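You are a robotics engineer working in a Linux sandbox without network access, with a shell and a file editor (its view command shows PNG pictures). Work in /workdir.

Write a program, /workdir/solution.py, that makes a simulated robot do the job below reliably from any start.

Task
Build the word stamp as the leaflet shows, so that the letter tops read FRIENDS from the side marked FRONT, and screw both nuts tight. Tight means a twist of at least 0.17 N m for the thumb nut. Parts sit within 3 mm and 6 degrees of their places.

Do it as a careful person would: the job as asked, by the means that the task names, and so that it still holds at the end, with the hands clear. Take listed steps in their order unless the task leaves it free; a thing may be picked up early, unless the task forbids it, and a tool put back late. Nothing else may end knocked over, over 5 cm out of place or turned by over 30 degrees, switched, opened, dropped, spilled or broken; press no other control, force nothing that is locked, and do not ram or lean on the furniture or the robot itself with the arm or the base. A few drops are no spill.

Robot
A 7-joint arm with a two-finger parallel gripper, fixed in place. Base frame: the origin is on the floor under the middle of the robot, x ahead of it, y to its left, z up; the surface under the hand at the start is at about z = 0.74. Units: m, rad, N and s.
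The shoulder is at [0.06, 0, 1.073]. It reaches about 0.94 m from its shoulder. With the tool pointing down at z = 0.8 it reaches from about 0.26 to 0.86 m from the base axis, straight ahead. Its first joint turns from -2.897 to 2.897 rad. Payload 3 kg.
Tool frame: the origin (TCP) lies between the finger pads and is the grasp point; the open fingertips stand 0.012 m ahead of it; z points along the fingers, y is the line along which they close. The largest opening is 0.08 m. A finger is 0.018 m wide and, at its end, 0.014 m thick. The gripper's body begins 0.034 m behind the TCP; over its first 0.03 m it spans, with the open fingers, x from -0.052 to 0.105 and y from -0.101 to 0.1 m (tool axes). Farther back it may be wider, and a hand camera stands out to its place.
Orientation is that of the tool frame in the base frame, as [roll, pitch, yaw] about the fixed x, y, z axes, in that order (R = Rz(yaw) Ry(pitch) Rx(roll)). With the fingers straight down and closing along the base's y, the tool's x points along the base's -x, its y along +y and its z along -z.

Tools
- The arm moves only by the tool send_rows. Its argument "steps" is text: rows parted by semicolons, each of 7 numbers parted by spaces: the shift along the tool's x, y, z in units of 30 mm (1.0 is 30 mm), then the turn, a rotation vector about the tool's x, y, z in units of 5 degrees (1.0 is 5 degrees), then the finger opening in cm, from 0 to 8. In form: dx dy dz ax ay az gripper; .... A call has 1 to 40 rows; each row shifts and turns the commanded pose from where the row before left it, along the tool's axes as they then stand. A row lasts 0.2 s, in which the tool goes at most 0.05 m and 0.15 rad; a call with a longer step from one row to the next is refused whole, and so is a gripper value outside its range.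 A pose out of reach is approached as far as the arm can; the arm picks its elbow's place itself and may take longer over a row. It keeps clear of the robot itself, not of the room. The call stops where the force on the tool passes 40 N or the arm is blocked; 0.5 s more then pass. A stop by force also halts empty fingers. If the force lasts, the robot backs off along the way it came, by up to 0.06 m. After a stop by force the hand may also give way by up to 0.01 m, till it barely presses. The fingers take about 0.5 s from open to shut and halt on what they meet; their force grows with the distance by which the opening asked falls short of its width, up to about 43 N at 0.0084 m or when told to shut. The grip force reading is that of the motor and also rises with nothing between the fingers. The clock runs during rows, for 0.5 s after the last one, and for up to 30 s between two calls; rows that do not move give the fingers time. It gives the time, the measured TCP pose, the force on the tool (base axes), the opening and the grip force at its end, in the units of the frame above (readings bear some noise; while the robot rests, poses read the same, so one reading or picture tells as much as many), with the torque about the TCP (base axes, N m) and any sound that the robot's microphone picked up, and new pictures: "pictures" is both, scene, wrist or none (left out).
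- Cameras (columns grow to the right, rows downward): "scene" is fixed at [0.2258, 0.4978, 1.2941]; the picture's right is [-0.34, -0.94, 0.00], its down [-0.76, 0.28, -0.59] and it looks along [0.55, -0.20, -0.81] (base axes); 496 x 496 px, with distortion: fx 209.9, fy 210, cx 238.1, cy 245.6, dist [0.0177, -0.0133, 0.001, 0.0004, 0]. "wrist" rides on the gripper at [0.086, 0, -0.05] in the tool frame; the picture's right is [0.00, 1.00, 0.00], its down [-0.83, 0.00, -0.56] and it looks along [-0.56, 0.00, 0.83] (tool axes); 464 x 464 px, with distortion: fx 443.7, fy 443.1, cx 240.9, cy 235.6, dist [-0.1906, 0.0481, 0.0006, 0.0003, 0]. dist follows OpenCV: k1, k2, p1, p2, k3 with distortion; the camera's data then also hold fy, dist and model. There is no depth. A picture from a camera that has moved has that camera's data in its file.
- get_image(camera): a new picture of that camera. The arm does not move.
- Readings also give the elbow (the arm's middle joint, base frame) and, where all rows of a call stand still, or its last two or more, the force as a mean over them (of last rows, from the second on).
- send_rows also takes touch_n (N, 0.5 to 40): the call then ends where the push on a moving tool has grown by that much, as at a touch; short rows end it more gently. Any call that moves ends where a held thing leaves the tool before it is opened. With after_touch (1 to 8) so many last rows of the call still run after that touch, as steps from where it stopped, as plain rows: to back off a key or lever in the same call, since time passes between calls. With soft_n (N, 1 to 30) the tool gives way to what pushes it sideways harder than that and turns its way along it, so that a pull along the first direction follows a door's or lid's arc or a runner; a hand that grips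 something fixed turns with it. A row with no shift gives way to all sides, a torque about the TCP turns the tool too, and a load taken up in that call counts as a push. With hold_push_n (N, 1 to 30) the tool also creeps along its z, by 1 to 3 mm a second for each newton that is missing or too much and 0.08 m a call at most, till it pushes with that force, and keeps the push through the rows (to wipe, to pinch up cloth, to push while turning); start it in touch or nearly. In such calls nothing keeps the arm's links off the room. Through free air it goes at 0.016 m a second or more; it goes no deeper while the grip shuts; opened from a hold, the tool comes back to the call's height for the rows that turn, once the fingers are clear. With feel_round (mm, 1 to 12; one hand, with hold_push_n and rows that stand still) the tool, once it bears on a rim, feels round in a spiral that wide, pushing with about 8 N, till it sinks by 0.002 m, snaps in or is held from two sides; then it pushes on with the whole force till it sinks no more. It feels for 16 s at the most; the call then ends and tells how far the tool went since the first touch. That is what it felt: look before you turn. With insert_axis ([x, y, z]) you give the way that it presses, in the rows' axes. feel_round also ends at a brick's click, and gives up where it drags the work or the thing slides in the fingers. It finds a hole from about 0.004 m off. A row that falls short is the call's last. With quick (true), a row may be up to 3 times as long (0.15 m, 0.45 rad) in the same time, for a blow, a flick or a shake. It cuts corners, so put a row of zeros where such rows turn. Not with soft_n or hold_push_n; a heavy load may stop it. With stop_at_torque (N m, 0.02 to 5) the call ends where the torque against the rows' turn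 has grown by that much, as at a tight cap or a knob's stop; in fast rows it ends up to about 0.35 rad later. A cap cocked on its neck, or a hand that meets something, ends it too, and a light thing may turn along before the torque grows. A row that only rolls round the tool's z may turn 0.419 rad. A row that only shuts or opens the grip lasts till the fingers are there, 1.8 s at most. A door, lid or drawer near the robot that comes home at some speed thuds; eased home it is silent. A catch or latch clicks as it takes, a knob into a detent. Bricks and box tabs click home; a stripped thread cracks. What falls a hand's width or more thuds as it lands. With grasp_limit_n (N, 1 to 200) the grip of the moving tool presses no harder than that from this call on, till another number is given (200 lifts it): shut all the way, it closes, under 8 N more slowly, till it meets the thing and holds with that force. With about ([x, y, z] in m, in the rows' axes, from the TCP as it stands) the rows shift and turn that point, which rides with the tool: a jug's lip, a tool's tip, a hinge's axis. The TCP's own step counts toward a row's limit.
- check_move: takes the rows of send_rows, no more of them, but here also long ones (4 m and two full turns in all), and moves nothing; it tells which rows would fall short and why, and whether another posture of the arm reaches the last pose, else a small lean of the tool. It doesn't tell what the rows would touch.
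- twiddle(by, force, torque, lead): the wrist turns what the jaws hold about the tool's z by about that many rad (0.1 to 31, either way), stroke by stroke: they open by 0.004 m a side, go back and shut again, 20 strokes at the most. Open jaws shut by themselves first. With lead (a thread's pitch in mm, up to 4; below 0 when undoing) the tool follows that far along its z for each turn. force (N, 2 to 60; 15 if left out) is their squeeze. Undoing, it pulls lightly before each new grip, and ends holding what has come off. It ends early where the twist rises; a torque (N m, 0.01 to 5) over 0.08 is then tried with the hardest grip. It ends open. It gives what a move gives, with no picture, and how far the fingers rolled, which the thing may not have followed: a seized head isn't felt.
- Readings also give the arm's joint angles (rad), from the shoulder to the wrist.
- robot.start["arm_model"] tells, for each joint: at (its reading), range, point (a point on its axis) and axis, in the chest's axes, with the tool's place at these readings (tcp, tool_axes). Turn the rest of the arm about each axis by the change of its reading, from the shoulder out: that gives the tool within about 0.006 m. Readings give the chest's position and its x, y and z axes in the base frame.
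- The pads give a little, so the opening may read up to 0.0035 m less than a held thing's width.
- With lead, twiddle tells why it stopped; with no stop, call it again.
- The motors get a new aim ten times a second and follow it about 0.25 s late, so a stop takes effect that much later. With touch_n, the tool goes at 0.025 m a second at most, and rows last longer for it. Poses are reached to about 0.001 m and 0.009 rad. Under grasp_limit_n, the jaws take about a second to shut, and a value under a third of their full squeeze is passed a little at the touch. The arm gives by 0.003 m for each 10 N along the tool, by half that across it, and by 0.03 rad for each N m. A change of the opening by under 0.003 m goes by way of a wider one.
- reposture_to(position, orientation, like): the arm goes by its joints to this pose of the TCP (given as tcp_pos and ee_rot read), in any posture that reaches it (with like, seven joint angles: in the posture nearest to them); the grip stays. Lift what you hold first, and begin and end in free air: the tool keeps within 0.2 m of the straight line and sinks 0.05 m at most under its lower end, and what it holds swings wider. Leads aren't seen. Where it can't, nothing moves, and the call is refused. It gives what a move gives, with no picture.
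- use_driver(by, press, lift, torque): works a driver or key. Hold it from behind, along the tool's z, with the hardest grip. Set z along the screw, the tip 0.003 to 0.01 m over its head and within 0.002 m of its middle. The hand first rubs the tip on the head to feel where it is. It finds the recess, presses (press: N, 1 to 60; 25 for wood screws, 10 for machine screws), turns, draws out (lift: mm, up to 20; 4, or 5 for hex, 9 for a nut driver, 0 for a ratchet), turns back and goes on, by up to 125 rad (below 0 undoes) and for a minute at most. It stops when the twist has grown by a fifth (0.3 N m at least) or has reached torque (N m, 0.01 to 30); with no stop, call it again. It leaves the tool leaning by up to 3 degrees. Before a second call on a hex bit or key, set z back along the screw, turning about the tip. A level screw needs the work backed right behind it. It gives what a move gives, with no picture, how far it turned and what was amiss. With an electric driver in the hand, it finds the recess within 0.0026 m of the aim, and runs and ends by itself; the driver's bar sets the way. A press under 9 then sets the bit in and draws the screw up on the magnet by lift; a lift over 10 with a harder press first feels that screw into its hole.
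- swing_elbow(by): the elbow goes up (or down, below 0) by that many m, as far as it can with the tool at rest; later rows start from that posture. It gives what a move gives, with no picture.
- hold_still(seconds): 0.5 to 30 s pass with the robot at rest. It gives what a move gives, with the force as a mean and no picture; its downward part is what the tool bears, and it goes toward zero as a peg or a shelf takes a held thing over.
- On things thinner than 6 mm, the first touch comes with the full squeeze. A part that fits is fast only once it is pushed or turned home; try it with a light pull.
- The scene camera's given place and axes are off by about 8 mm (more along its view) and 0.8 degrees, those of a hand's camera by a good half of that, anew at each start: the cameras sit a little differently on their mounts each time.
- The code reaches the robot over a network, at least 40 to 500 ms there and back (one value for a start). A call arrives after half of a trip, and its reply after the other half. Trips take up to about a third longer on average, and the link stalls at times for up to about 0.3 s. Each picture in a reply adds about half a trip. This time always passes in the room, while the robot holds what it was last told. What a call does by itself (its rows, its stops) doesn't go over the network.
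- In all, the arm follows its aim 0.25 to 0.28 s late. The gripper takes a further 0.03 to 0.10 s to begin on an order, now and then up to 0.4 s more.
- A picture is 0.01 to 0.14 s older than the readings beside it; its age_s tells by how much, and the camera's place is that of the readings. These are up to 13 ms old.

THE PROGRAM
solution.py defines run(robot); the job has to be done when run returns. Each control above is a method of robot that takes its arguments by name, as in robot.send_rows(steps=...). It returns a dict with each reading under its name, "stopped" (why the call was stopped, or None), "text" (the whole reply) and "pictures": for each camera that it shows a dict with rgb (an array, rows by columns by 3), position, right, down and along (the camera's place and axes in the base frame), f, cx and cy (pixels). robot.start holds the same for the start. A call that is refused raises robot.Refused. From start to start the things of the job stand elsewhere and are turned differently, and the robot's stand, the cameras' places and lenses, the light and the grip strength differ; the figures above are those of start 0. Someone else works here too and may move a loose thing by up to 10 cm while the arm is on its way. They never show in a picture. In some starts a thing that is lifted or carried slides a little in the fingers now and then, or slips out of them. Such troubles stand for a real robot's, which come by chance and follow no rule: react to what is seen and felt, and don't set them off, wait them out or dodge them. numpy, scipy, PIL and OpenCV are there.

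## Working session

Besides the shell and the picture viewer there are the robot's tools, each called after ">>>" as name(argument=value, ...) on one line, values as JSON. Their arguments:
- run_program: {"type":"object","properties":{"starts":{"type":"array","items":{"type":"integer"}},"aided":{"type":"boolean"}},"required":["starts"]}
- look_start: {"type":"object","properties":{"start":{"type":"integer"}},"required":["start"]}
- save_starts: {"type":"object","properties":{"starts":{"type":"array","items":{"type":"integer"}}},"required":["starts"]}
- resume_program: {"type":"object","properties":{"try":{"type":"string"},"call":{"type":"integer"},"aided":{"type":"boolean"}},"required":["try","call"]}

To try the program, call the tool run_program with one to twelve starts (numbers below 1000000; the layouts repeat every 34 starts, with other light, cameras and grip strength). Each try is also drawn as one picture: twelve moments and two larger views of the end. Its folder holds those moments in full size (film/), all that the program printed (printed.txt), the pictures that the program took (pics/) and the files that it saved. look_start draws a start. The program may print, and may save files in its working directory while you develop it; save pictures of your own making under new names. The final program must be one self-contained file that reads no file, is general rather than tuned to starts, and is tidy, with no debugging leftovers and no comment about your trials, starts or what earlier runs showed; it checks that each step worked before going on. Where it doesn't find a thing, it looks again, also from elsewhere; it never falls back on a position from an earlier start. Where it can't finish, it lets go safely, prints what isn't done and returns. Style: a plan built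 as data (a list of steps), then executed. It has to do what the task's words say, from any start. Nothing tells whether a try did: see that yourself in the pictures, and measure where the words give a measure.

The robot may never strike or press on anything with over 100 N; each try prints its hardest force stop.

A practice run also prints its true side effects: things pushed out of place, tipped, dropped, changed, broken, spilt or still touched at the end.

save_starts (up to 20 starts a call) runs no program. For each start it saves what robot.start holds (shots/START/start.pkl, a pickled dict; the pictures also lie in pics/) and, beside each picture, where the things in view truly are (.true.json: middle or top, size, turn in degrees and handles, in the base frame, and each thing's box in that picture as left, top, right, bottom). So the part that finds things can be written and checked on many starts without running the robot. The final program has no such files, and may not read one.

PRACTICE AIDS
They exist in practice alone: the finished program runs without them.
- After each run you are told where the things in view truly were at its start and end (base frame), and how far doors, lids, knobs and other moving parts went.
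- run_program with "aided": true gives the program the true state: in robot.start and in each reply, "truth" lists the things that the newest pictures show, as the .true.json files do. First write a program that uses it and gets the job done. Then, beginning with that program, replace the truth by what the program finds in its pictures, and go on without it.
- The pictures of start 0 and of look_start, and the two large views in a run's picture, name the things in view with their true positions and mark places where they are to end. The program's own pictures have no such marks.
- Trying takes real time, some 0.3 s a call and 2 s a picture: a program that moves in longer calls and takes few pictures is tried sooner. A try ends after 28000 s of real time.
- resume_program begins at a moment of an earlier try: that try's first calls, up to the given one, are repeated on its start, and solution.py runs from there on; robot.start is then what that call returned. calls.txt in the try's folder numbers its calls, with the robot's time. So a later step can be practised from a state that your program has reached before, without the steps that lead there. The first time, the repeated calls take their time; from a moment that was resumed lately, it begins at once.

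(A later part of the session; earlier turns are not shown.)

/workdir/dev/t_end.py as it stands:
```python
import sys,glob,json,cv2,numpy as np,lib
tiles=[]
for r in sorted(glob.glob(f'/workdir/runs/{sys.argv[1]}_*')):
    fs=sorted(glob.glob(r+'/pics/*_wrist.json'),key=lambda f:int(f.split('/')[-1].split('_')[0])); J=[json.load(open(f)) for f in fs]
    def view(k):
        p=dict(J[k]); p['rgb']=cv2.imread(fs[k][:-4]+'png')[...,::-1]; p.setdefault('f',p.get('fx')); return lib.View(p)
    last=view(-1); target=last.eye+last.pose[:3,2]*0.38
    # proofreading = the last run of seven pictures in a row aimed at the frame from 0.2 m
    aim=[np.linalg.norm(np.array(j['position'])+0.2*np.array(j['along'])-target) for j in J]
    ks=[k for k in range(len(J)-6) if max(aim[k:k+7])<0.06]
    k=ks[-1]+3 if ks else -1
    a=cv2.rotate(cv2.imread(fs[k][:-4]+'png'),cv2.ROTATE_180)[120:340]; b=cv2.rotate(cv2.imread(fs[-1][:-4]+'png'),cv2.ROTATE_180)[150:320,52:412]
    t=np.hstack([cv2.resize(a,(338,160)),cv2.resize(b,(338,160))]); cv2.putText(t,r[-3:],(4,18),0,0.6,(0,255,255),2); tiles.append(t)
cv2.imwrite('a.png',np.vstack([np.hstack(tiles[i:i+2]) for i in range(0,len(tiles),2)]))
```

>>> run_program(starts=[423,424,425,426,427,428,429,430,431,432,433], aided=false)

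```text
start 423: the program ran to its end; ended at 1447 s after 687 calls; force stops 0; side effects: none; picture: runs/022_start423/film.png
truly, at the start (base frame, m): red letter peg middle [0.718, -0.164, 0.767], turned -65.0 degrees; orange letter peg middle [0.407, -0.041, 0.758], turned 169.0 degrees; yellow letter peg middle [0.765, -0.277, 0.767], turned -109.0 degrees; green letter peg middle [0.712, -0.049, 0.767], turned -99.0 degrees; teal letter peg middle [0.465, -0.024, 0.752], turned 70.0 degrees; blue letter peg middle [0.778, 0.011, 0.767], turned 13.0 degrees; purple letter peg middle [0.547, -0.168, 0.767], turned 97.0 degrees; handle bar middle [0.489, -0.42, 0.762], turned -63.0 degrees; thumb nut middle [0.583, -0.43, 0.756], turned 90.0 degrees; thumb nut middle [0.583, -0.5, 0.756], turned 90.0 degrees; letter frame middle [0.623, -0.23, 0.794], turned -90.0 degrees; word stamp board middle [0.658, -0.23, 0.757], turned -90.0 degrees; pink letter peg middle [0.573, 0.043, 0.767], turned -90.0 degrees
truly, at the end (base frame, m): red letter peg middle [0.623, -0.172, 0.778], turned -90.0 degrees; orange letter peg middle [0.624, -0.191, 0.778], turned -90.0 degrees; yellow letter peg middle [0.624, -0.211, 0.778], turned -90.0 degrees; green letter peg middle [0.624, -0.231, 0.778], turned -90.0 degrees; teal letter peg middle [0.623, -0.25, 0.778], turned -90.0 degrees; blue letter peg middle [0.624, -0.269, 0.778], turned -90.0 degrees; purple letter peg middle [0.624, -0.289, 0.778], turned -89.0 degrees; handle bar middle [0.625, -0.23, 0.813], turned -90.0 degrees; thumb nut middle [0.624, -0.138, 0.815], turned 13.0 degrees; thumb nut middle [0.624, -0.322, 0.814], turned -36.0 degrees; letter frame middle [0.624, -0.23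, 0.794], turned -90.0 degrees; word stamp board middle [0.658, -0.23, 0.757], turned -90.0 degrees; pink letter peg middle [0.573, 0.043, 0.767], turned -90.0 degrees; grey letter peg middle [0.643, 0.043, 0.767], turned -90.0 degrees; word stamp leaflet middle [0.912, -0.199, 0.873], turned -87.0 degrees; black letter peg middle [0.713, 0.043, 0.767], turned -90.0 degrees
set peg D in its socket: the peg D slipped out of the fingers
The stamp reads FRIENDS and both nuts are tight.

start 424: the program ran to its end; ended at 1293 s after 585 calls; force stops 0; side effects: none; picture: runs/022_start424/film.png
truly, at the start (base frame, m): red letter peg middle [0.607, 0.503, 0.767], turned 164.0 degrees; orange letter peg middle [0.503, 0.544, 0.767], turned -166.0 degrees; yellow letter peg middle [0.459, 0.36, 0.767], turned 161.0 degrees; green letter peg middle [0.343, 0.681, 0.758], turned -135.0 degrees; teal letter peg middle [0.534, 0.63, 0.767], turned -131.0 degrees; blue letter peg middle [0.542, 0.297, 0.767], turned -43.0 degrees; purple letter peg middle [0.241, 0.582, 0.758], turned -37.0 degrees; handle bar middle [0.828, 0.248, 0.765], turned -18.0 degrees; thumb nut middle [0.716, 0.179, 0.756], turned 135.0 degrees; thumb nut middle [0.765, 0.143, 0.756], turned 125.0 degrees; pink letter peg middle [0.375, 0.506, 0.767], turned -45.0 degrees; grey letter peg middle [0.424, 0.556, 0.767], turned -45.0 degrees; black letter peg middle [0.474, 0.605, 0.767], turned -45.0 degrees; letter frame middle [0.603, 0.349, 0.794], turned -45.0 degrees; word stamp board middle [0.628, 0.373, 0.757], turned -45.0 degrees
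truly, at the end (base frame, m): red letter peg middle [0.561, 0.391, 0.778], turned -45.0 degrees; orange letter peg middle [0.576, 0.377, 0.778], turned -45.0 degrees; yellow letter peg middle [0.589, 0.363, 0.778], turned -45.0 degrees; green letter peg middle [0.603, 0.349, 0.778], turned -45.0 degrees; teal letter peg middle [0.616, 0.336, 0.778], turned -45.0 degrees; blue letter peg middle [0.63, 0.322, 0.778], turned -45.0 degrees; purple letter peg middle [0.644, 0.308, 0.778], turned -45.0 degrees; handle bar middle [0.603, 0.35, 0.813], turned 135.0 degrees; thumb nut middle [0.538, 0.414, 0.814], turned 6.0 degrees; thumb nut middle [0.668, 0.284, 0.814], turned 144.0 degrees; letter frame middle [0.603, 0.349, 0.794], turned -45.0 degrees; word stamp board middle [0.628, 0.373, 0.757], turned -45.0 degrees; pink letter peg middle [0.375, 0.506, 0.767], turned -45.0 degrees; grey letter peg middle [0.424, 0.556, 0.767], turned -45.0 degrees; black letter peg middle [0.474, 0.605, 0.767], turned -45.0 degrees; word stamp leaflet middle [0.802, 0.57, 0.873], turned -46.0 degrees
The stamp reads FRIENDS and both nuts are tight.

start 425: the program ran to its end; ended at 1445 s after 637 calls; force stops 0; side effects: none; picture: runs/022_start425/film.png
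truly, at the start (base frame, m): red letter peg middle [0.534, -0.145, 0.767], turned -6.0 degrees; orange letter peg middle [0.762, -0.007, 0.767], turned -58.0 degrees; yellow letter peg middle [0.501, 0.268, 0.752], turned -63.0 degrees; green letter peg middle [0.706, 0.245, 0.752], turned 15.0 degrees; teal letter peg middle [0.43, -0.033, 0.758], turned 168.0 degrees; blue letter peg middle [0.461, -0.163, 0.758], turned -9.0 degrees; purple letter peg middle [0.543, -0.092, 0.767], turned 130.0 degrees; handle bar middle [0.711, -0.449, 0.765], turned 79.0 degrees; thumb nut middle [0.566, -0.361, 0.756], turned 172.0 degrees; thumb nut middle [0.564, -0.463, 0.756], turned -135.0 degrees; pink letter peg middle [0.573, 0.093, 0.767], turned -90.0 degrees; grey letter peg middle [0.643, 0.093, 0.767], turned -90.0 degrees
truly, at the end (base frame, m): red letter peg middle [0.623, -0.121, 0.778], turned -90.0 degrees; orange letter peg middle [0.623, -0.14, 0.778], turned -90.0 degrees; yellow letter peg middle [0.623, -0.16, 0.778], turned -90.0 degrees; green letter peg middle [0.623, -0.179, 0.778], turned -90.0 degrees; teal letter peg middle [0.623, -0.199, 0.778], turned -90.0 degrees; blue letter peg middle [0.623, -0.218, 0.778], turned -90.0 degrees; purple letter peg middle [0.623, -0.238, 0.778], turned -90.0 degrees; handle bar middle [0.623, -0.179, 0.813], turned -90.0 degrees; thumb nut middle [0.624, -0.087, 0.815], turned -162.0 degrees; thumb nut middle [0.623, -0.271, 0.814], turned -142.0 degrees; letter frame middle [0.623, -0.179, 0.794], turned -90.0 degrees; word stamp board middle [0.658, -0.18, 0.757], turned -90.0 degrees; pink letter peg middle [0.573, 0.093, 0.767], turned -90.0 degrees; grey letter peg middle [0.643, 0.093, 0.767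], turned -90.0 degrees; word stamp leaflet middle [0.91, -0.148, 0.873], turned -89.0 degrees; black letter peg middle [0.713, 0.093, 0.767], turned -90.0 degrees
The stamp reads FRIENDS and both nuts are tight.

start 426: the program ran to its end; ended at 1502 s after 799 calls; force stops 0; side effects: none; picture: runs/022_start426/film.png
truly, at the start (base frame, m): red letter peg middle [0.506, -0.253, 0.758], turned -124.0 degrees; orange letter peg middle [0.548, -0.158, 0.767], turned 1.0 degrees; yellow letter peg middle [0.466, -0.102, 0.758], turned 139.0 degrees; green letter peg middle [0.686, -0.175, 0.767], turned 115.0 degrees; teal letter peg middle [0.547, 0.179, 0.758], turned -153.0 degrees; blue letter peg middle [0.784, 0.008, 0.767], turned 109.0 degrees; purple letter peg middle [0.808, 0.192, 0.75], turned 42.0 degrees; handle bar middle [0.67, -0.553, 0.765], turned 98.0 degrees; thumb nut middle [0.595, -0.418, 0.756], turned 1.0 degrees; thumb nut middle [0.589, -0.512, 0.756], turned -155.0 degrees; pink letter peg middle [0.573, 0.043, 0.767], turned -90.0 degrees; grey letter peg middle [0.643, 0.043, 0.767], turned -90.0 degrees; letter frame middle [0.623, -0.23, 0.794], turned -90.0 degrees; black letter peg middle [0.713, 0.043, 0.767], turned -90.0 degrees; word stamp board middle [0.658, -0.23, 0.757], turned -90.0 degrees
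truly, at the end (base frame, m): red letter peg middle [0.623, -0.171, 0.778], turned -90.0 degrees; orange letter peg middle [0.623, -0.191, 0.778], turned -90.0 degrees; yellow letter peg middle [0.623, -0.21, 0.778], turned -90.0 degrees; green letter peg middle [0.623, -0.229, 0.778], turned -90.0 degrees; teal letter peg middle [0.623, -0.249, 0.778], turned -91.0 degrees; blue letter peg middle [0.623, -0.269, 0.778], turned -90.0 degrees; purple letter peg middle [0.623, -0.288, 0.778], turned -90.0 degrees; handle bar middle [0.623, -0.23, 0.813], turned 90.0 degrees; thumb nut middle [0.624, -0.138, 0.814], turned -79.0 degrees; thumb nut middle [0.623, -0.322, 0.814], turned -150.0 degrees; letter frame middle [0.623, -0.23, 0.794], turned -90.0 degrees; word stamp board middle [0.658, -0.23, 0.757], turned -90.0 degrees; pink letter peg middle [0.573, 0.043, 0.767], turned -90.0 degrees; grey letter peg middle [0.643, 0.043, 0.767], turned -90.0 degrees; black letter peg middle [0.713, 0.043, 0.767], turned -90.0 degrees; word stamp leaflet middle [0.929, -0.275, 0.873], turned -91.0 degrees
set peg S in its socket: the peg S slipped out of the fingers
The stamp reads FRIENDS and both nuts are tight.

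start 427: the program ran to its end; ended at 1191 s after 623 calls; force stops 0; side effects: none; picture: runs/022_start427/film.png
truly, at the start (base frame, m): red letter peg middle [0.45, 0.364, 0.767], turned -126.0 degrees; orange letter peg middle [0.67, 0.491, 0.767], turned -72.0 degrees; yellow letter peg middle [0.431, 0.692, 0.767], turned 101.0 degrees; green letter peg middle [0.266, 0.47, 0.758], turned -147.0 degrees; teal letter peg middle [0.605, 0.544, 0.767], turned -22.0 degrees; blue letter peg middle [0.689, 0.394, 0.767], turned 172.0 degrees; purple letter peg middle [0.397, 0.722, 0.758], turned 144.0 degrees; handle bar middle [0.55, 0.216, 0.761], turned 121.0 degrees; thumb nut middle [0.716, 0.179, 0.756], turned 135.0 degrees; thumb nut middle [0.766, 0.107, 0.756], turned 102.0 degrees; pink letter peg middle [0.375, 0.506, 0.767], turned -45.0 degrees; letter frame middle [0.603, 0.349, 0.794], turned -45.0 degrees; grey letter peg middle [0.424, 0.556, 0.767], turned -45.0 degrees; word stamp board middle [0.628, 0.373, 0.757], turned -45.0 degrees; black letter peg middle [0.474, 0.605, 0.767], turned -45.0 degrees
truly, at the end (base frame, m): red letter peg middle [0.562, 0.39, 0.778], turned -45.0 degrees; orange letter peg middle [0.576, 0.376, 0.778], turned -45.0 degrees; yellow letter peg middle [0.59, 0.362, 0.778], turned -45.0 degrees; green letter peg middle [0.604, 0.348, 0.778], turned -45.0 degrees; teal letter peg middle [0.617, 0.334, 0.778], turned -45.0 degrees; blue letter peg middle [0.631, 0.321, 0.778], turned -45.0 degrees; purple letter peg middle [0.645, 0.307, 0.778], turned -45.0 degrees; handle bar middle [0.604, 0.348, 0.813], turned 135.0 degrees; thumb nut middle [0.539, 0.414, 0.814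], turned -92.0 degrees; thumb nut middle [0.668, 0.283, 0.814], turned 122.0 degrees; letter frame middle [0.603, 0.348, 0.794], turned -45.0 degrees; word stamp board middle [0.628, 0.373, 0.757], turned -45.0 degrees; pink letter peg middle [0.375, 0.506, 0.767], turned -45.0 degrees; grey letter peg middle [0.424, 0.556, 0.767], turned -45.0 degrees; black letter peg middle [0.474, 0.605, 0.767], turned -45.0 degrees; word stamp leaflet middle [0.852, 0.524, 0.873], turned -43.0 degrees
The stamp reads FRIENDS and both nuts are tight.

start 428: the program ran to its end; ended at 1472 s after 676 calls; force stops 0; side effects: none; picture: runs/022_start428/film.png
truly, at the start (base frame, m): red letter peg middle [0.704, 0.345, 0.767], turned 87.0 degrees; orange letter peg middle [0.55, 0.29, 0.767], turned 151.0 degrees; yellow letter peg middle [0.345, 0.562, 0.758], turned 109.0 degrees; green letter peg middle [0.575, 0.497, 0.767], turned 87.0 degrees; teal letter peg middle [0.642, 0.491, 0.767], turned 85.0 degrees; blue letter peg middle [0.617, 0.083, 0.758], turned -61.0 degrees; purple letter peg middle [0.581, 0.579, 0.767], turned 77.0 degrees; handle bar middle [0.759, 0.017, 0.762], turned -29.0 degrees; thumb nut middle [0.787, 0.108, 0.756], turned 135.0 degrees; thumb nut middle [0.822, 0.059, 0.756], turned 10.0 degrees; pink letter peg middle [0.445, 0.436, 0.767], turned -45.0 degrees
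truly, at the end (base frame, m): red letter peg middle [0.633, 0.32, 0.778], turned -44.0 degrees; orange letter peg middle [0.646, 0.306, 0.778], turned -45.0 degrees; yellow letter peg middle [0.66, 0.292, 0.778], turned -45.0 degrees; green letter peg middle [0.674, 0.278, 0.778], turned -45.0 degrees; teal letter peg middle [0.688, 0.264, 0.778], turned -45.0 degrees; blue letter peg middle [0.702, 0.251, 0.778], turned -45.0 degrees; purple letter peg middle [0.716, 0.237, 0.778], turned -45.0 degrees; handle bar middle [0.674, 0.279, 0.813], turned -45.0 degrees; thumb nut middle [0.609, 0.344, 0.814], turned 52.0 degrees; thumb nut middle [0.739, 0.213, 0.814], turned -164.0 degrees; letter frame middle [0.674, 0.278, 0.794], turned -45.0 degrees; word stamp board middle [0.699, 0.303, 0.757], turned -45.0 degrees; pink letter peg middle [0.446, 0.436, 0.767], turned -45.0 degrees; grey letter peg middle [0.495, 0.485, 0.767], turned -45.0 degrees; black letter peg middle [0.545, 0.535, 0.767], turned -45.0 degrees; word stamp leaflet middle [0.838, 0.521, 0.873], turned -42.0 degrees
The stamp reads FRIENDS and both nuts are tight.

start 429: the program ran to its end; ended at 1331 s after 671 calls; force stops 0; side effects: none; picture: runs/022_start429/film.png
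truly, at the start (base frame, m): red letter peg middle [0.282, 0.455, 0.758], turned 149.0 degrees; orange letter peg middle [0.542, 0.588, 0.767], turned 148.0 degrees; yellow letter peg middle [0.491, 0.55, 0.767], turned 38.0 degrees; green letter peg middle [0.227, 0.409, 0.758], turned -26.0 degrees; teal letter peg middle [0.438, 0.419, 0.767], turned -11.0 degrees; blue letter peg middle [0.632, 0.532, 0.767], turned 3.0 degrees; purple letter peg middle [0.396, 0.313, 0.758], turned 2.0 degrees; handle bar middle [0.614, 0.474, 0.765], turned 135.0 degrees; thumb nut middle [0.681, 0.214, 0.756], turned 135.0 degrees; thumb nut middle [0.741, 0.156, 0.756], turned 130.0 degrees; pink letter peg middle [0.339, 0.542, 0.767], turned -45.0 degrees; grey letter peg middle [0.389, 0.591, 0.767], turned -45.0 degrees
truly, at the end (base frame, m): red letter peg middle [0.526, 0.425, 0.778], turned -45.0 degrees; orange letter peg middle [0.54, 0.411, 0.778], turned -44.0 degrees; yellow letter peg middle [0.554, 0.397, 0.778], turned -45.0 degrees; green letter peg middle [0.567, 0.383, 0.778], turned -44.0 degrees; teal letter peg middle [0.581, 0.37, 0.778], turned -44.0 degrees; blue letter peg middle [0.595, 0.356, 0.778], turned -44.0 degrees; purple letter peg middle [0.608, 0.342, 0.778], turned -44.0 degrees; handle bar middle [0.567, 0.383, 0.813], turned 135.0 degrees; thumb nut middle [0.502, 0.449, 0.814], turned 22.0 degrees; thumb nut middle [0.632, 0.318, 0.814], turned -60.0 degrees; letter frame middle [0.567, 0.384, 0.794], turned -45.0 degrees; word stamp board middle [0.592, 0.408, 0.757], turned -45.0 degrees; pink letter peg middle [0.339, 0.541, 0.767], turned -45.0 degrees; grey letter peg middle [0.389, 0.591, 0.767], turned -45.0 degrees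; black letter peg middle [0.438, 0.64, 0.767], turned -45.0 degrees; word stamp leaflet middle [0.781, 0.595, 0.873], turned -44.0 degrees
The stamp reads FRIENDS and both nuts are tight.

start 430: the program ran to its end; ended at 1583 s after 897 calls; force stops 0; side effects: none; picture: runs/022_start430/film.png
truly, at the start (base frame, m): red letter peg middle [0.455, 0.42, 0.767], turned 138.0 degrees; orange letter peg middle [0.299, 0.385, 0.758], turned -160.0 degrees; yellow letter peg middle [0.583, 0.459, 0.767], turned -6.0 degrees; green letter peg middle [0.185, 0.592, 0.758], turned -21.0 degrees; teal letter peg middle [0.483, 0.388, 0.767], turned 158.0 degrees; blue letter peg middle [0.466, 0.721, 0.767], turned -128.0 degrees; purple letter peg middle [0.271, 0.693, 0.758], turned 34.0 degrees; handle bar middle [0.641, 0.132, 0.762], turned 122.0 degrees; thumb nut middle [0.681, 0.214, 0.756], turned 135.0 degrees; thumb nut middle [0.73, 0.165, 0.756], turned 135.0 degrees; letter frame middle [0.568, 0.384, 0.794], turned -45.0 degrees; word stamp board middle [0.593, 0.409, 0.757], turned -45.0 degrees; pink letter peg middle [0.339, 0.542, 0.767], turned -45.0 degrees
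truly, at the end (base frame, m): red letter peg middle [0.526, 0.426, 0.778], turned -45.0 degrees; orange letter peg middle [0.54, 0.412, 0.778], turned -45.0 degrees; yellow letter peg middle [0.554, 0.398, 0.778], turned -45.0 degrees; green letter peg middle [0.567, 0.384, 0.778], turned -45.0 degrees; teal letter peg middle [0.581, 0.37, 0.778], turned -45.0 degrees; blue letter peg middle [0.595, 0.357, 0.778], turned -45.0 degrees; purple letter peg middle [0.608, 0.343, 0.778], turned -45.0 degrees; handle bar middle [0.567, 0.385, 0.813], turned -45.0 degrees; thumb nut middle [0.632, 0.319, 0.814], turned 178.0 degrees; thumb nut middle [0.503, 0.45, 0.814], turned 168.0 degrees; letter frame middle [0.567, 0.384, 0.794], turned -45.0 degrees; word stamp board middle [0.592, 0.409, 0.757], turned -45.0 degrees; pink letter peg middle [0.339, 0.542, 0.767], turned -45.0 degrees; grey letter peg middle [0.389, 0.591, 0.767], turned -45.0 degrees; black letter peg middle [0.438, 0.641, 0.767], turned -45.0 degrees; word stamp leaflet middle [0.763, 0.603, 0.873], turned -49.0 degrees
The stamp reads FRIENDS and both nuts are tight.

start 431: the program ran to its end; ended at 1386 s after 704 calls; force stops 0; side effects: none; picture: runs/022_start431/film.png
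truly, at the start (base frame, m): red letter peg middle [0.564, -0.285, 0.767], turned 148.0 degrees; orange letter peg middle [0.677, -0.203, 0.767], turned -141.0 degrees; yellow letter peg middle [0.715, -0.361, 0.767], turned 103.0 degrees; green letter peg middle [0.492, 0.154, 0.758], turned 109.0 degrees; teal letter peg middle [0.772, -0.139, 0.767], turned -45.0 degrees; blue letter peg middle [0.5, -0.211, 0.758], turned 107.0 degrees; purple letter peg middle [0.687, 0.095, 0.767], turned 150.0 degrees; handle bar middle [0.653, -0.528, 0.765], turned 95.0 degrees; pink letter peg middle [0.573, 0.043, 0.767], turned -90.0 degrees; grey letter peg middle [0.643, 0.043, 0.767], turned -90.0 degrees; black letter peg middle [0.713, 0.043, 0.767], turned -90.0 degrees
truly, at the end (base frame, m): red letter peg middle [0.622, -0.172, 0.778], turned -90.0 degrees; orange letter peg middle [0.622, -0.191, 0.778], turned -90.0 degrees; yellow letter peg middle [0.622, -0.211, 0.778], turned -90.0 degrees; green letter peg middle [0.622, -0.23, 0.778], turned -90.0 degrees; teal letter peg middle [0.622, -0.25, 0.778], turned -90.0 degrees; blue letter peg middle [0.622, -0.269, 0.778], turned -90.0 degrees; purple letter peg middle [0.622, -0.289, 0.778], turned -90.0 degrees; handle bar middle [0.622, -0.23, 0.813], turned -90.0 degrees; thumb nut middle [0.622, -0.139, 0.814], turned -35.0 degrees; thumb nut middle [0.622, -0.323, 0.814], turned 104.0 degrees; letter frame middle [0.622, -0.231, 0.794], turned -90.0 degrees; word stamp board middle [0.658, -0.23, 0.757], turned -90.0 degrees; pink letter peg middle [0.573, 0.043, 0.767], turned -90.0 degrees; grey letter peg middle [0.643, 0.043, 0.767], turned -90.0 degrees; black letter peg middle [0.713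, 0.043, 0.767], turned -90.0 degrees; word stamp leaflet middle [0.928, -0.23, 0.873], turned -90.0 degrees
The stamp reads FRIENDS and both nuts are tight.

start 432: the program ran to its end; ended at 1413 s after 651 calls; force stops 0; side effects: none; picture: runs/022_start432/film.png
truly, at the start (base frame, m): red letter peg middle [0.569, -0.181, 0.767], turned 32.0 degrees; orange letter peg middle [0.74, 0.062, 0.767], turned -71.0 degrees; yellow letter peg middle [0.751, 0.264, 0.767], turned 34.0 degrees; green letter peg middle [0.728, 0.135, 0.767], turned 131.0 degrees; teal letter peg middle [0.387, 0.012, 0.758], turned 21.0 degrees; blue letter peg middle [0.53, 0.04, 0.767], turned 140.0 degrees; purple letter peg middle [0.482, 0.21, 0.758], turned -174.0 degrees; handle bar middle [0.642, -0.435, 0.765], turned -18.0 degrees; thumb nut middle [0.606, -0.275, 0.756], turned 56.0 degrees; thumb nut middle [0.603, -0.354, 0.756], turned -11.0 degrees
truly, at the end (base frame, m): red letter peg middle [0.624, -0.021, 0.778], turned -90.0 degrees; orange letter peg middle [0.624, -0.04, 0.778], turned -90.0 degrees; yellow letter peg middle [0.623, -0.06, 0.778], turned -90.0 degrees; green letter peg middle [0.623, -0.079, 0.778], turned -90.0 degrees; teal letter peg middle [0.623, -0.099, 0.778], turned -90.0 degrees; blue letter peg middle [0.623, -0.118, 0.778], turned -90.0 degrees; purple letter peg middle [0.623, -0.138, 0.778], turned -90.0 degrees; handle bar middle [0.624, -0.08, 0.813], turned -90.0 degrees; thumb nut middle [0.623, 0.013, 0.814], turned 6.0 degrees; thumb nut middle [0.623, -0.171, 0.814], turned 56.0 degrees; letter frame middle [0.623, -0.079, 0.794], turned -90.0 degrees; word stamp board middle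 [0.658, -0.08, 0.757], turned -90.0 degrees; pink letter peg middle [0.573, 0.193, 0.767], turned -90.0 degrees; grey letter peg middle [0.643, 0.193, 0.767], turned -90.0 degrees; word stamp leaflet middle [0.903, -0.072, 0.873], turned -89.0 degrees; black letter peg middle [0.713, 0.193, 0.767], turned -90.0 degrees
The stamp reads FRIENDS and both nuts are tight.

start 433: the program ran to its end; ended at 1335 s after 710 calls; force stops 0; side effects: none; picture: runs/022_start433/film.png
truly, at the start (base frame, m): red letter peg middle [0.729, 0.229, 0.767], turned -167.0 degrees; orange letter peg middle [0.687, -0.108, 0.767], turned -54.0 degrees; yellow letter peg middle [0.456, -0.099, 0.758], turned 97.0 degrees; green letter peg middle [0.665, 0.261, 0.758], turned -2.0 degrees; teal letter peg middle [0.767, 0.211, 0.767], turned -101.0 degrees; blue letter peg middle [0.439, -0.213, 0.758], turned -171.0 degrees; purple letter peg middle [0.529, 0.206, 0.767], turned -10.0 degrees; handle bar middle [0.649, -0.457, 0.765], turned 78.0 degrees; thumb nut middle [0.583, -0.33, 0.756], turned 90.0 degrees; thumb nut middle [0.567, -0.419, 0.756], turned 73.0 degrees; pink letter peg middle [0.573, 0.143, 0.767], turned -90.0 degrees; letter frame middle [0.623, -0.13, 0.794], turned -90.0 degrees; grey letter peg middle [0.643, 0.143, 0.767], turned -90.0 degrees; word stamp board middle [0.658, -0.13, 0.757], turned -90.0 degrees; black letter peg middle [0.713, 0.143, 0.767], turned -90.0 degrees
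truly, at the end (base frame, m): red letter peg middle [0.624, -0.072, 0.778], turned -90.0 degrees; orange letter peg middle [0.623, -0.091, 0.778], turned -90.0 degrees; yellow letter peg middle [0.624, -0.111, 0.778], turned -90.0 degrees; green letter peg middle [0.623, -0.131, 0.778], turned -90.0 degrees; teal letter peg middle [0.623, -0.15, 0.778], turned -90.0 degrees; blue letter peg middle [0.623, -0.17, 0.778], turned -90.0 degrees; purple letter peg middle [0.623, -0.189, 0.778], turned -90.0 degrees; handle bar middle [0.623, -0.131, 0.813], turned -90.0 degrees; thumb nut middle [0.624, -0.039, 0.814], turned 11.0 degrees; thumb nut middle [0.623, -0.223, 0.814], turned 103.0 degrees; letter frame middle [0.623, -0.131, 0.794], turned -90.0 degrees; word stamp board middle [0.658, -0.13, 0.757], turned -90.0 degrees; pink letter peg middle [0.573, 0.143, 0.767], turned -90.0 degrees; grey letter peg middle [0.643, 0.143, 0.767], turned -90.0 degrees; black letter peg middle [0.713, 0.143, 0.767], turned -90.0 degrees; word stamp leaflet middle [0.917, -0.116, 0.873], turned -86.0 degrees
The stamp reads FRIENDS and both nuts are tight.
```

```bash
cd /workdir/dev; for b in 021 022; do sed -e "s/^cv2.imwrite('a.png'/tiles+=[tiles[0]*0]*(len(tiles)%2)\ncv2.imwrite('end_$b.png'/" t_end.py > t_end2.py; OMP_NUM_THREADS=1 timeout 200 python3 t_end2.py $b; done; ls end_*.png
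cd /workdir; n=0; for r in runs/02[012]_*; do cmp -s solution.py $r/solution.py && n=$((n+1)); done; echo "tries with this very file: $n"
echo "finished: $(grep -l 'both nuts are tight' runs/02[012]_*/printed.txt | wc -l)"
echo "slips: $(cat runs/02[012]_*/printed.txt | grep -c slipped) in $(grep -l slipped runs/02[012]_*/printed.txt | wc -l) tries"
echo "not where seen: $(cat runs/02[012]_*/printed.txt | grep -c 'not where') in $(grep -l 'not where' runs/02[012]_*/printed.txt | wc -l) tries"
echo "other:"; cat runs/02[012]_*/printed.txt | grep -v "slipped\|not where\|both nuts are tight"
grep -n "open(\|pickle\|truth\|harness" solution.py; grep -n "^import\|^from" solution.py; grep -n "#" solution.py | cut -c1-140
```

```text
end_021.png
end_022.png
tries with this very file: 34
finished: 34
slips: 25 in 13 tries
not where seen: 4 in 4 tries
other:
6:from dataclasses import dataclass, replace
7:from functools import cached_property, lru_cache
8:from itertools import compress, product
10:import cv2
11:import numpy as np
12:from numpy.linalg import inv, norm
13:from scipy.spatial import ConvexHull
14:from scipy.spatial.transform import Rotation
29:# ---------------------------------------------------------------- geometry
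141:# ---------------------------------------------------------------- the kit and the hand
313:# The hand, in the tool frame.
335:# ---------------------------------------------------------------- pictures
337:# Each paint's ranges of hue (degrees) and saturation, under white light.
440:# ---------------------------------------------------------------- fitting a known shape to pictures
442:WIDE, NARROW = (10, 7, 4, 2.5, 2), (2.5, 2, 2)  # how far (pixels) edges are sought, round by round
567:# ---------------------------------------------------------------- finding things
883:# ---------------------------------------------------------------- the arm
885:WRENCH_GRIP = 30  # N; at this squeeze the fingers slip on a nut before its thread is at risk
1041:# ---------------------------------------------------------------- getting about and looking
1226:# ---------------------------------------------------------------- choosing a hold
1385:# ---------------------------------------------------------------- handling parts
1564:# ---------------------------------------------------------------- the steps
```

View /workdir/dev/end_021.png

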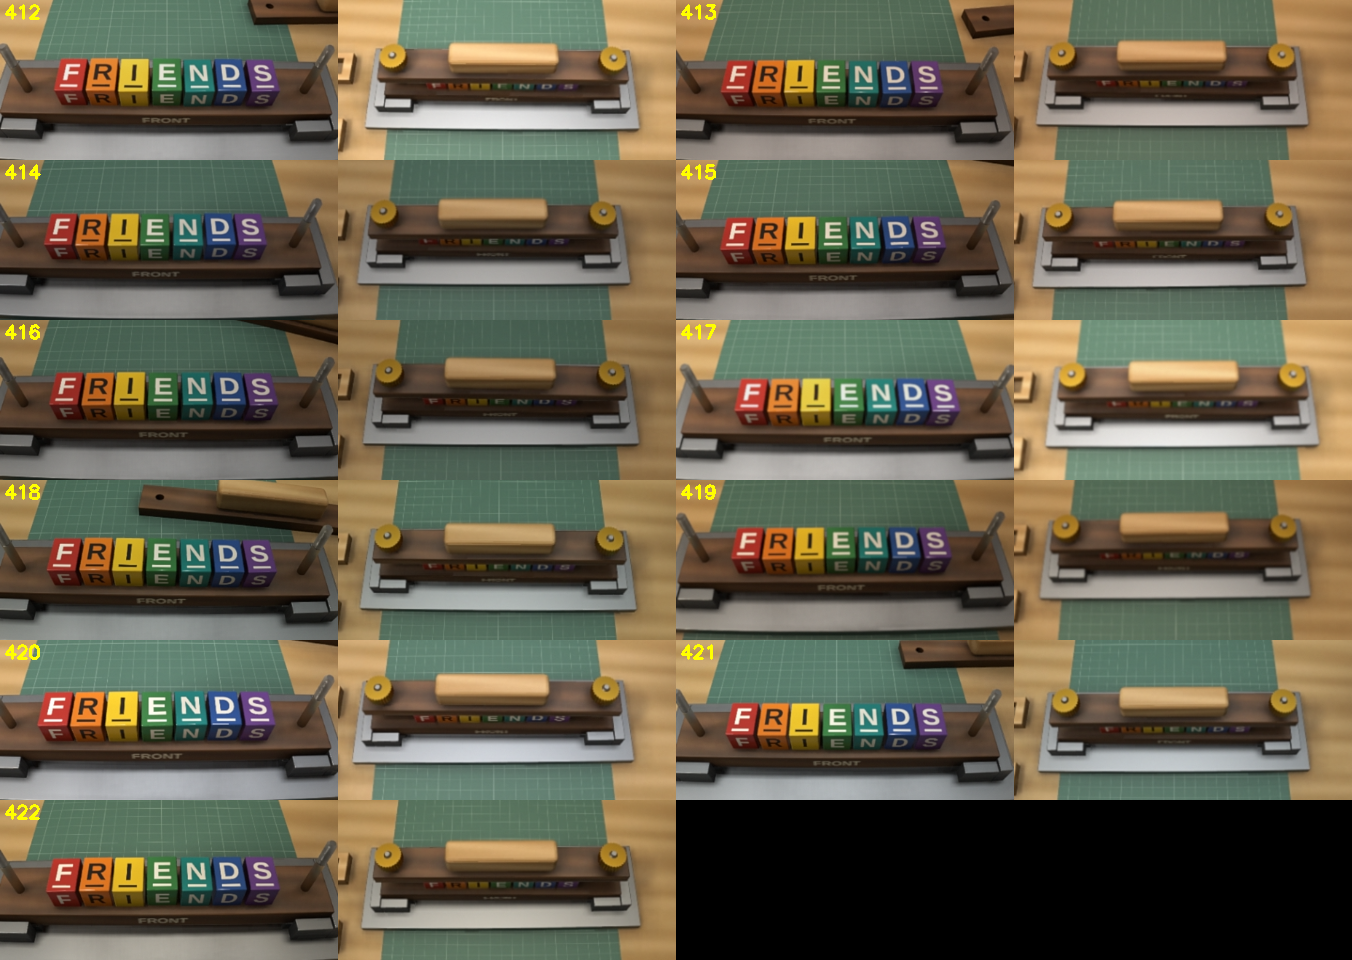

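View /workdir/dev/end_022.png

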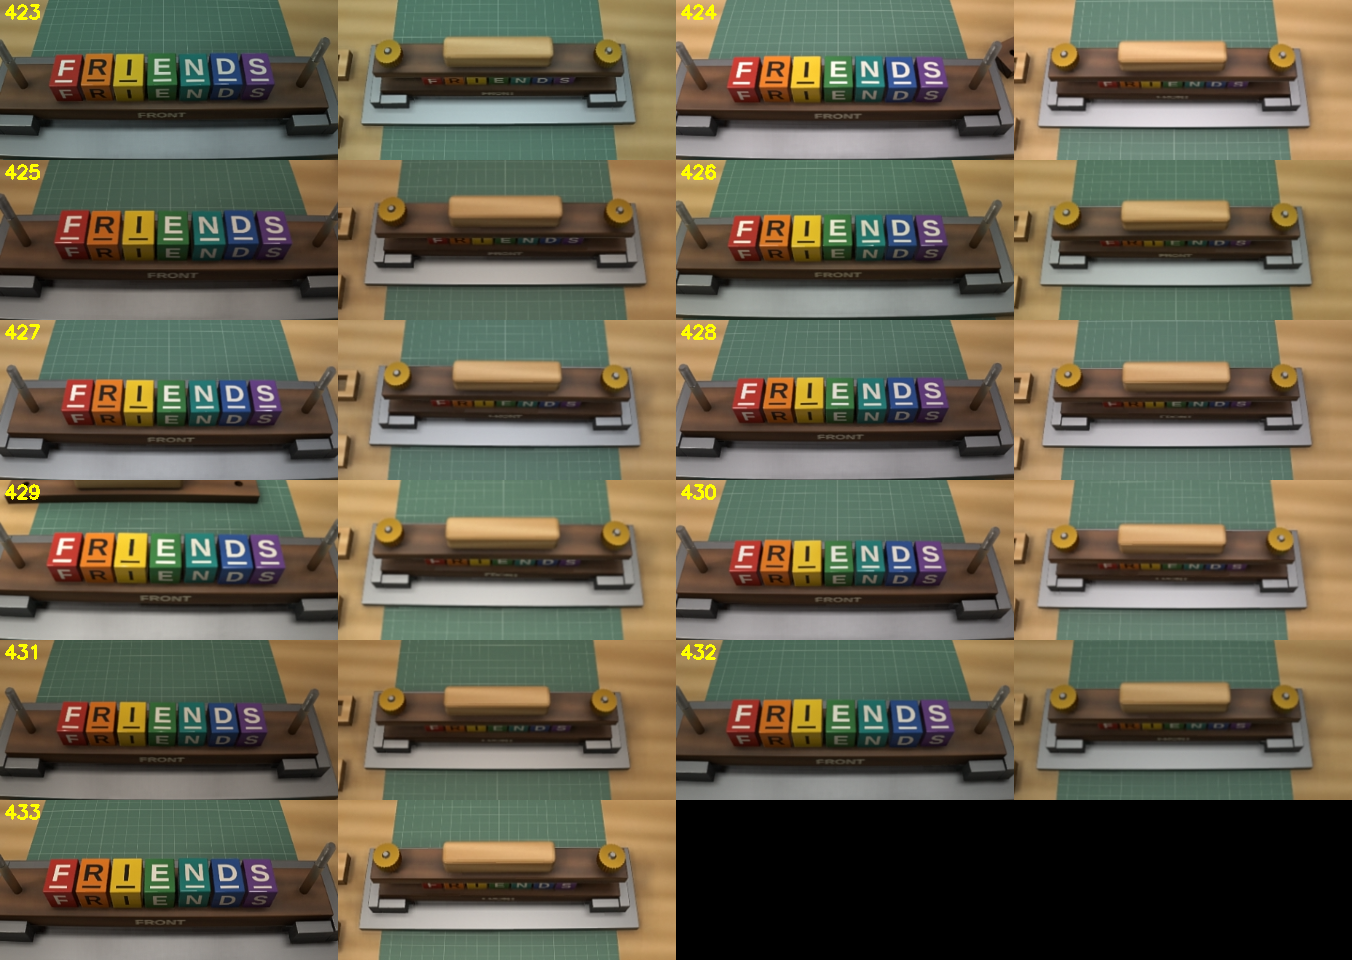

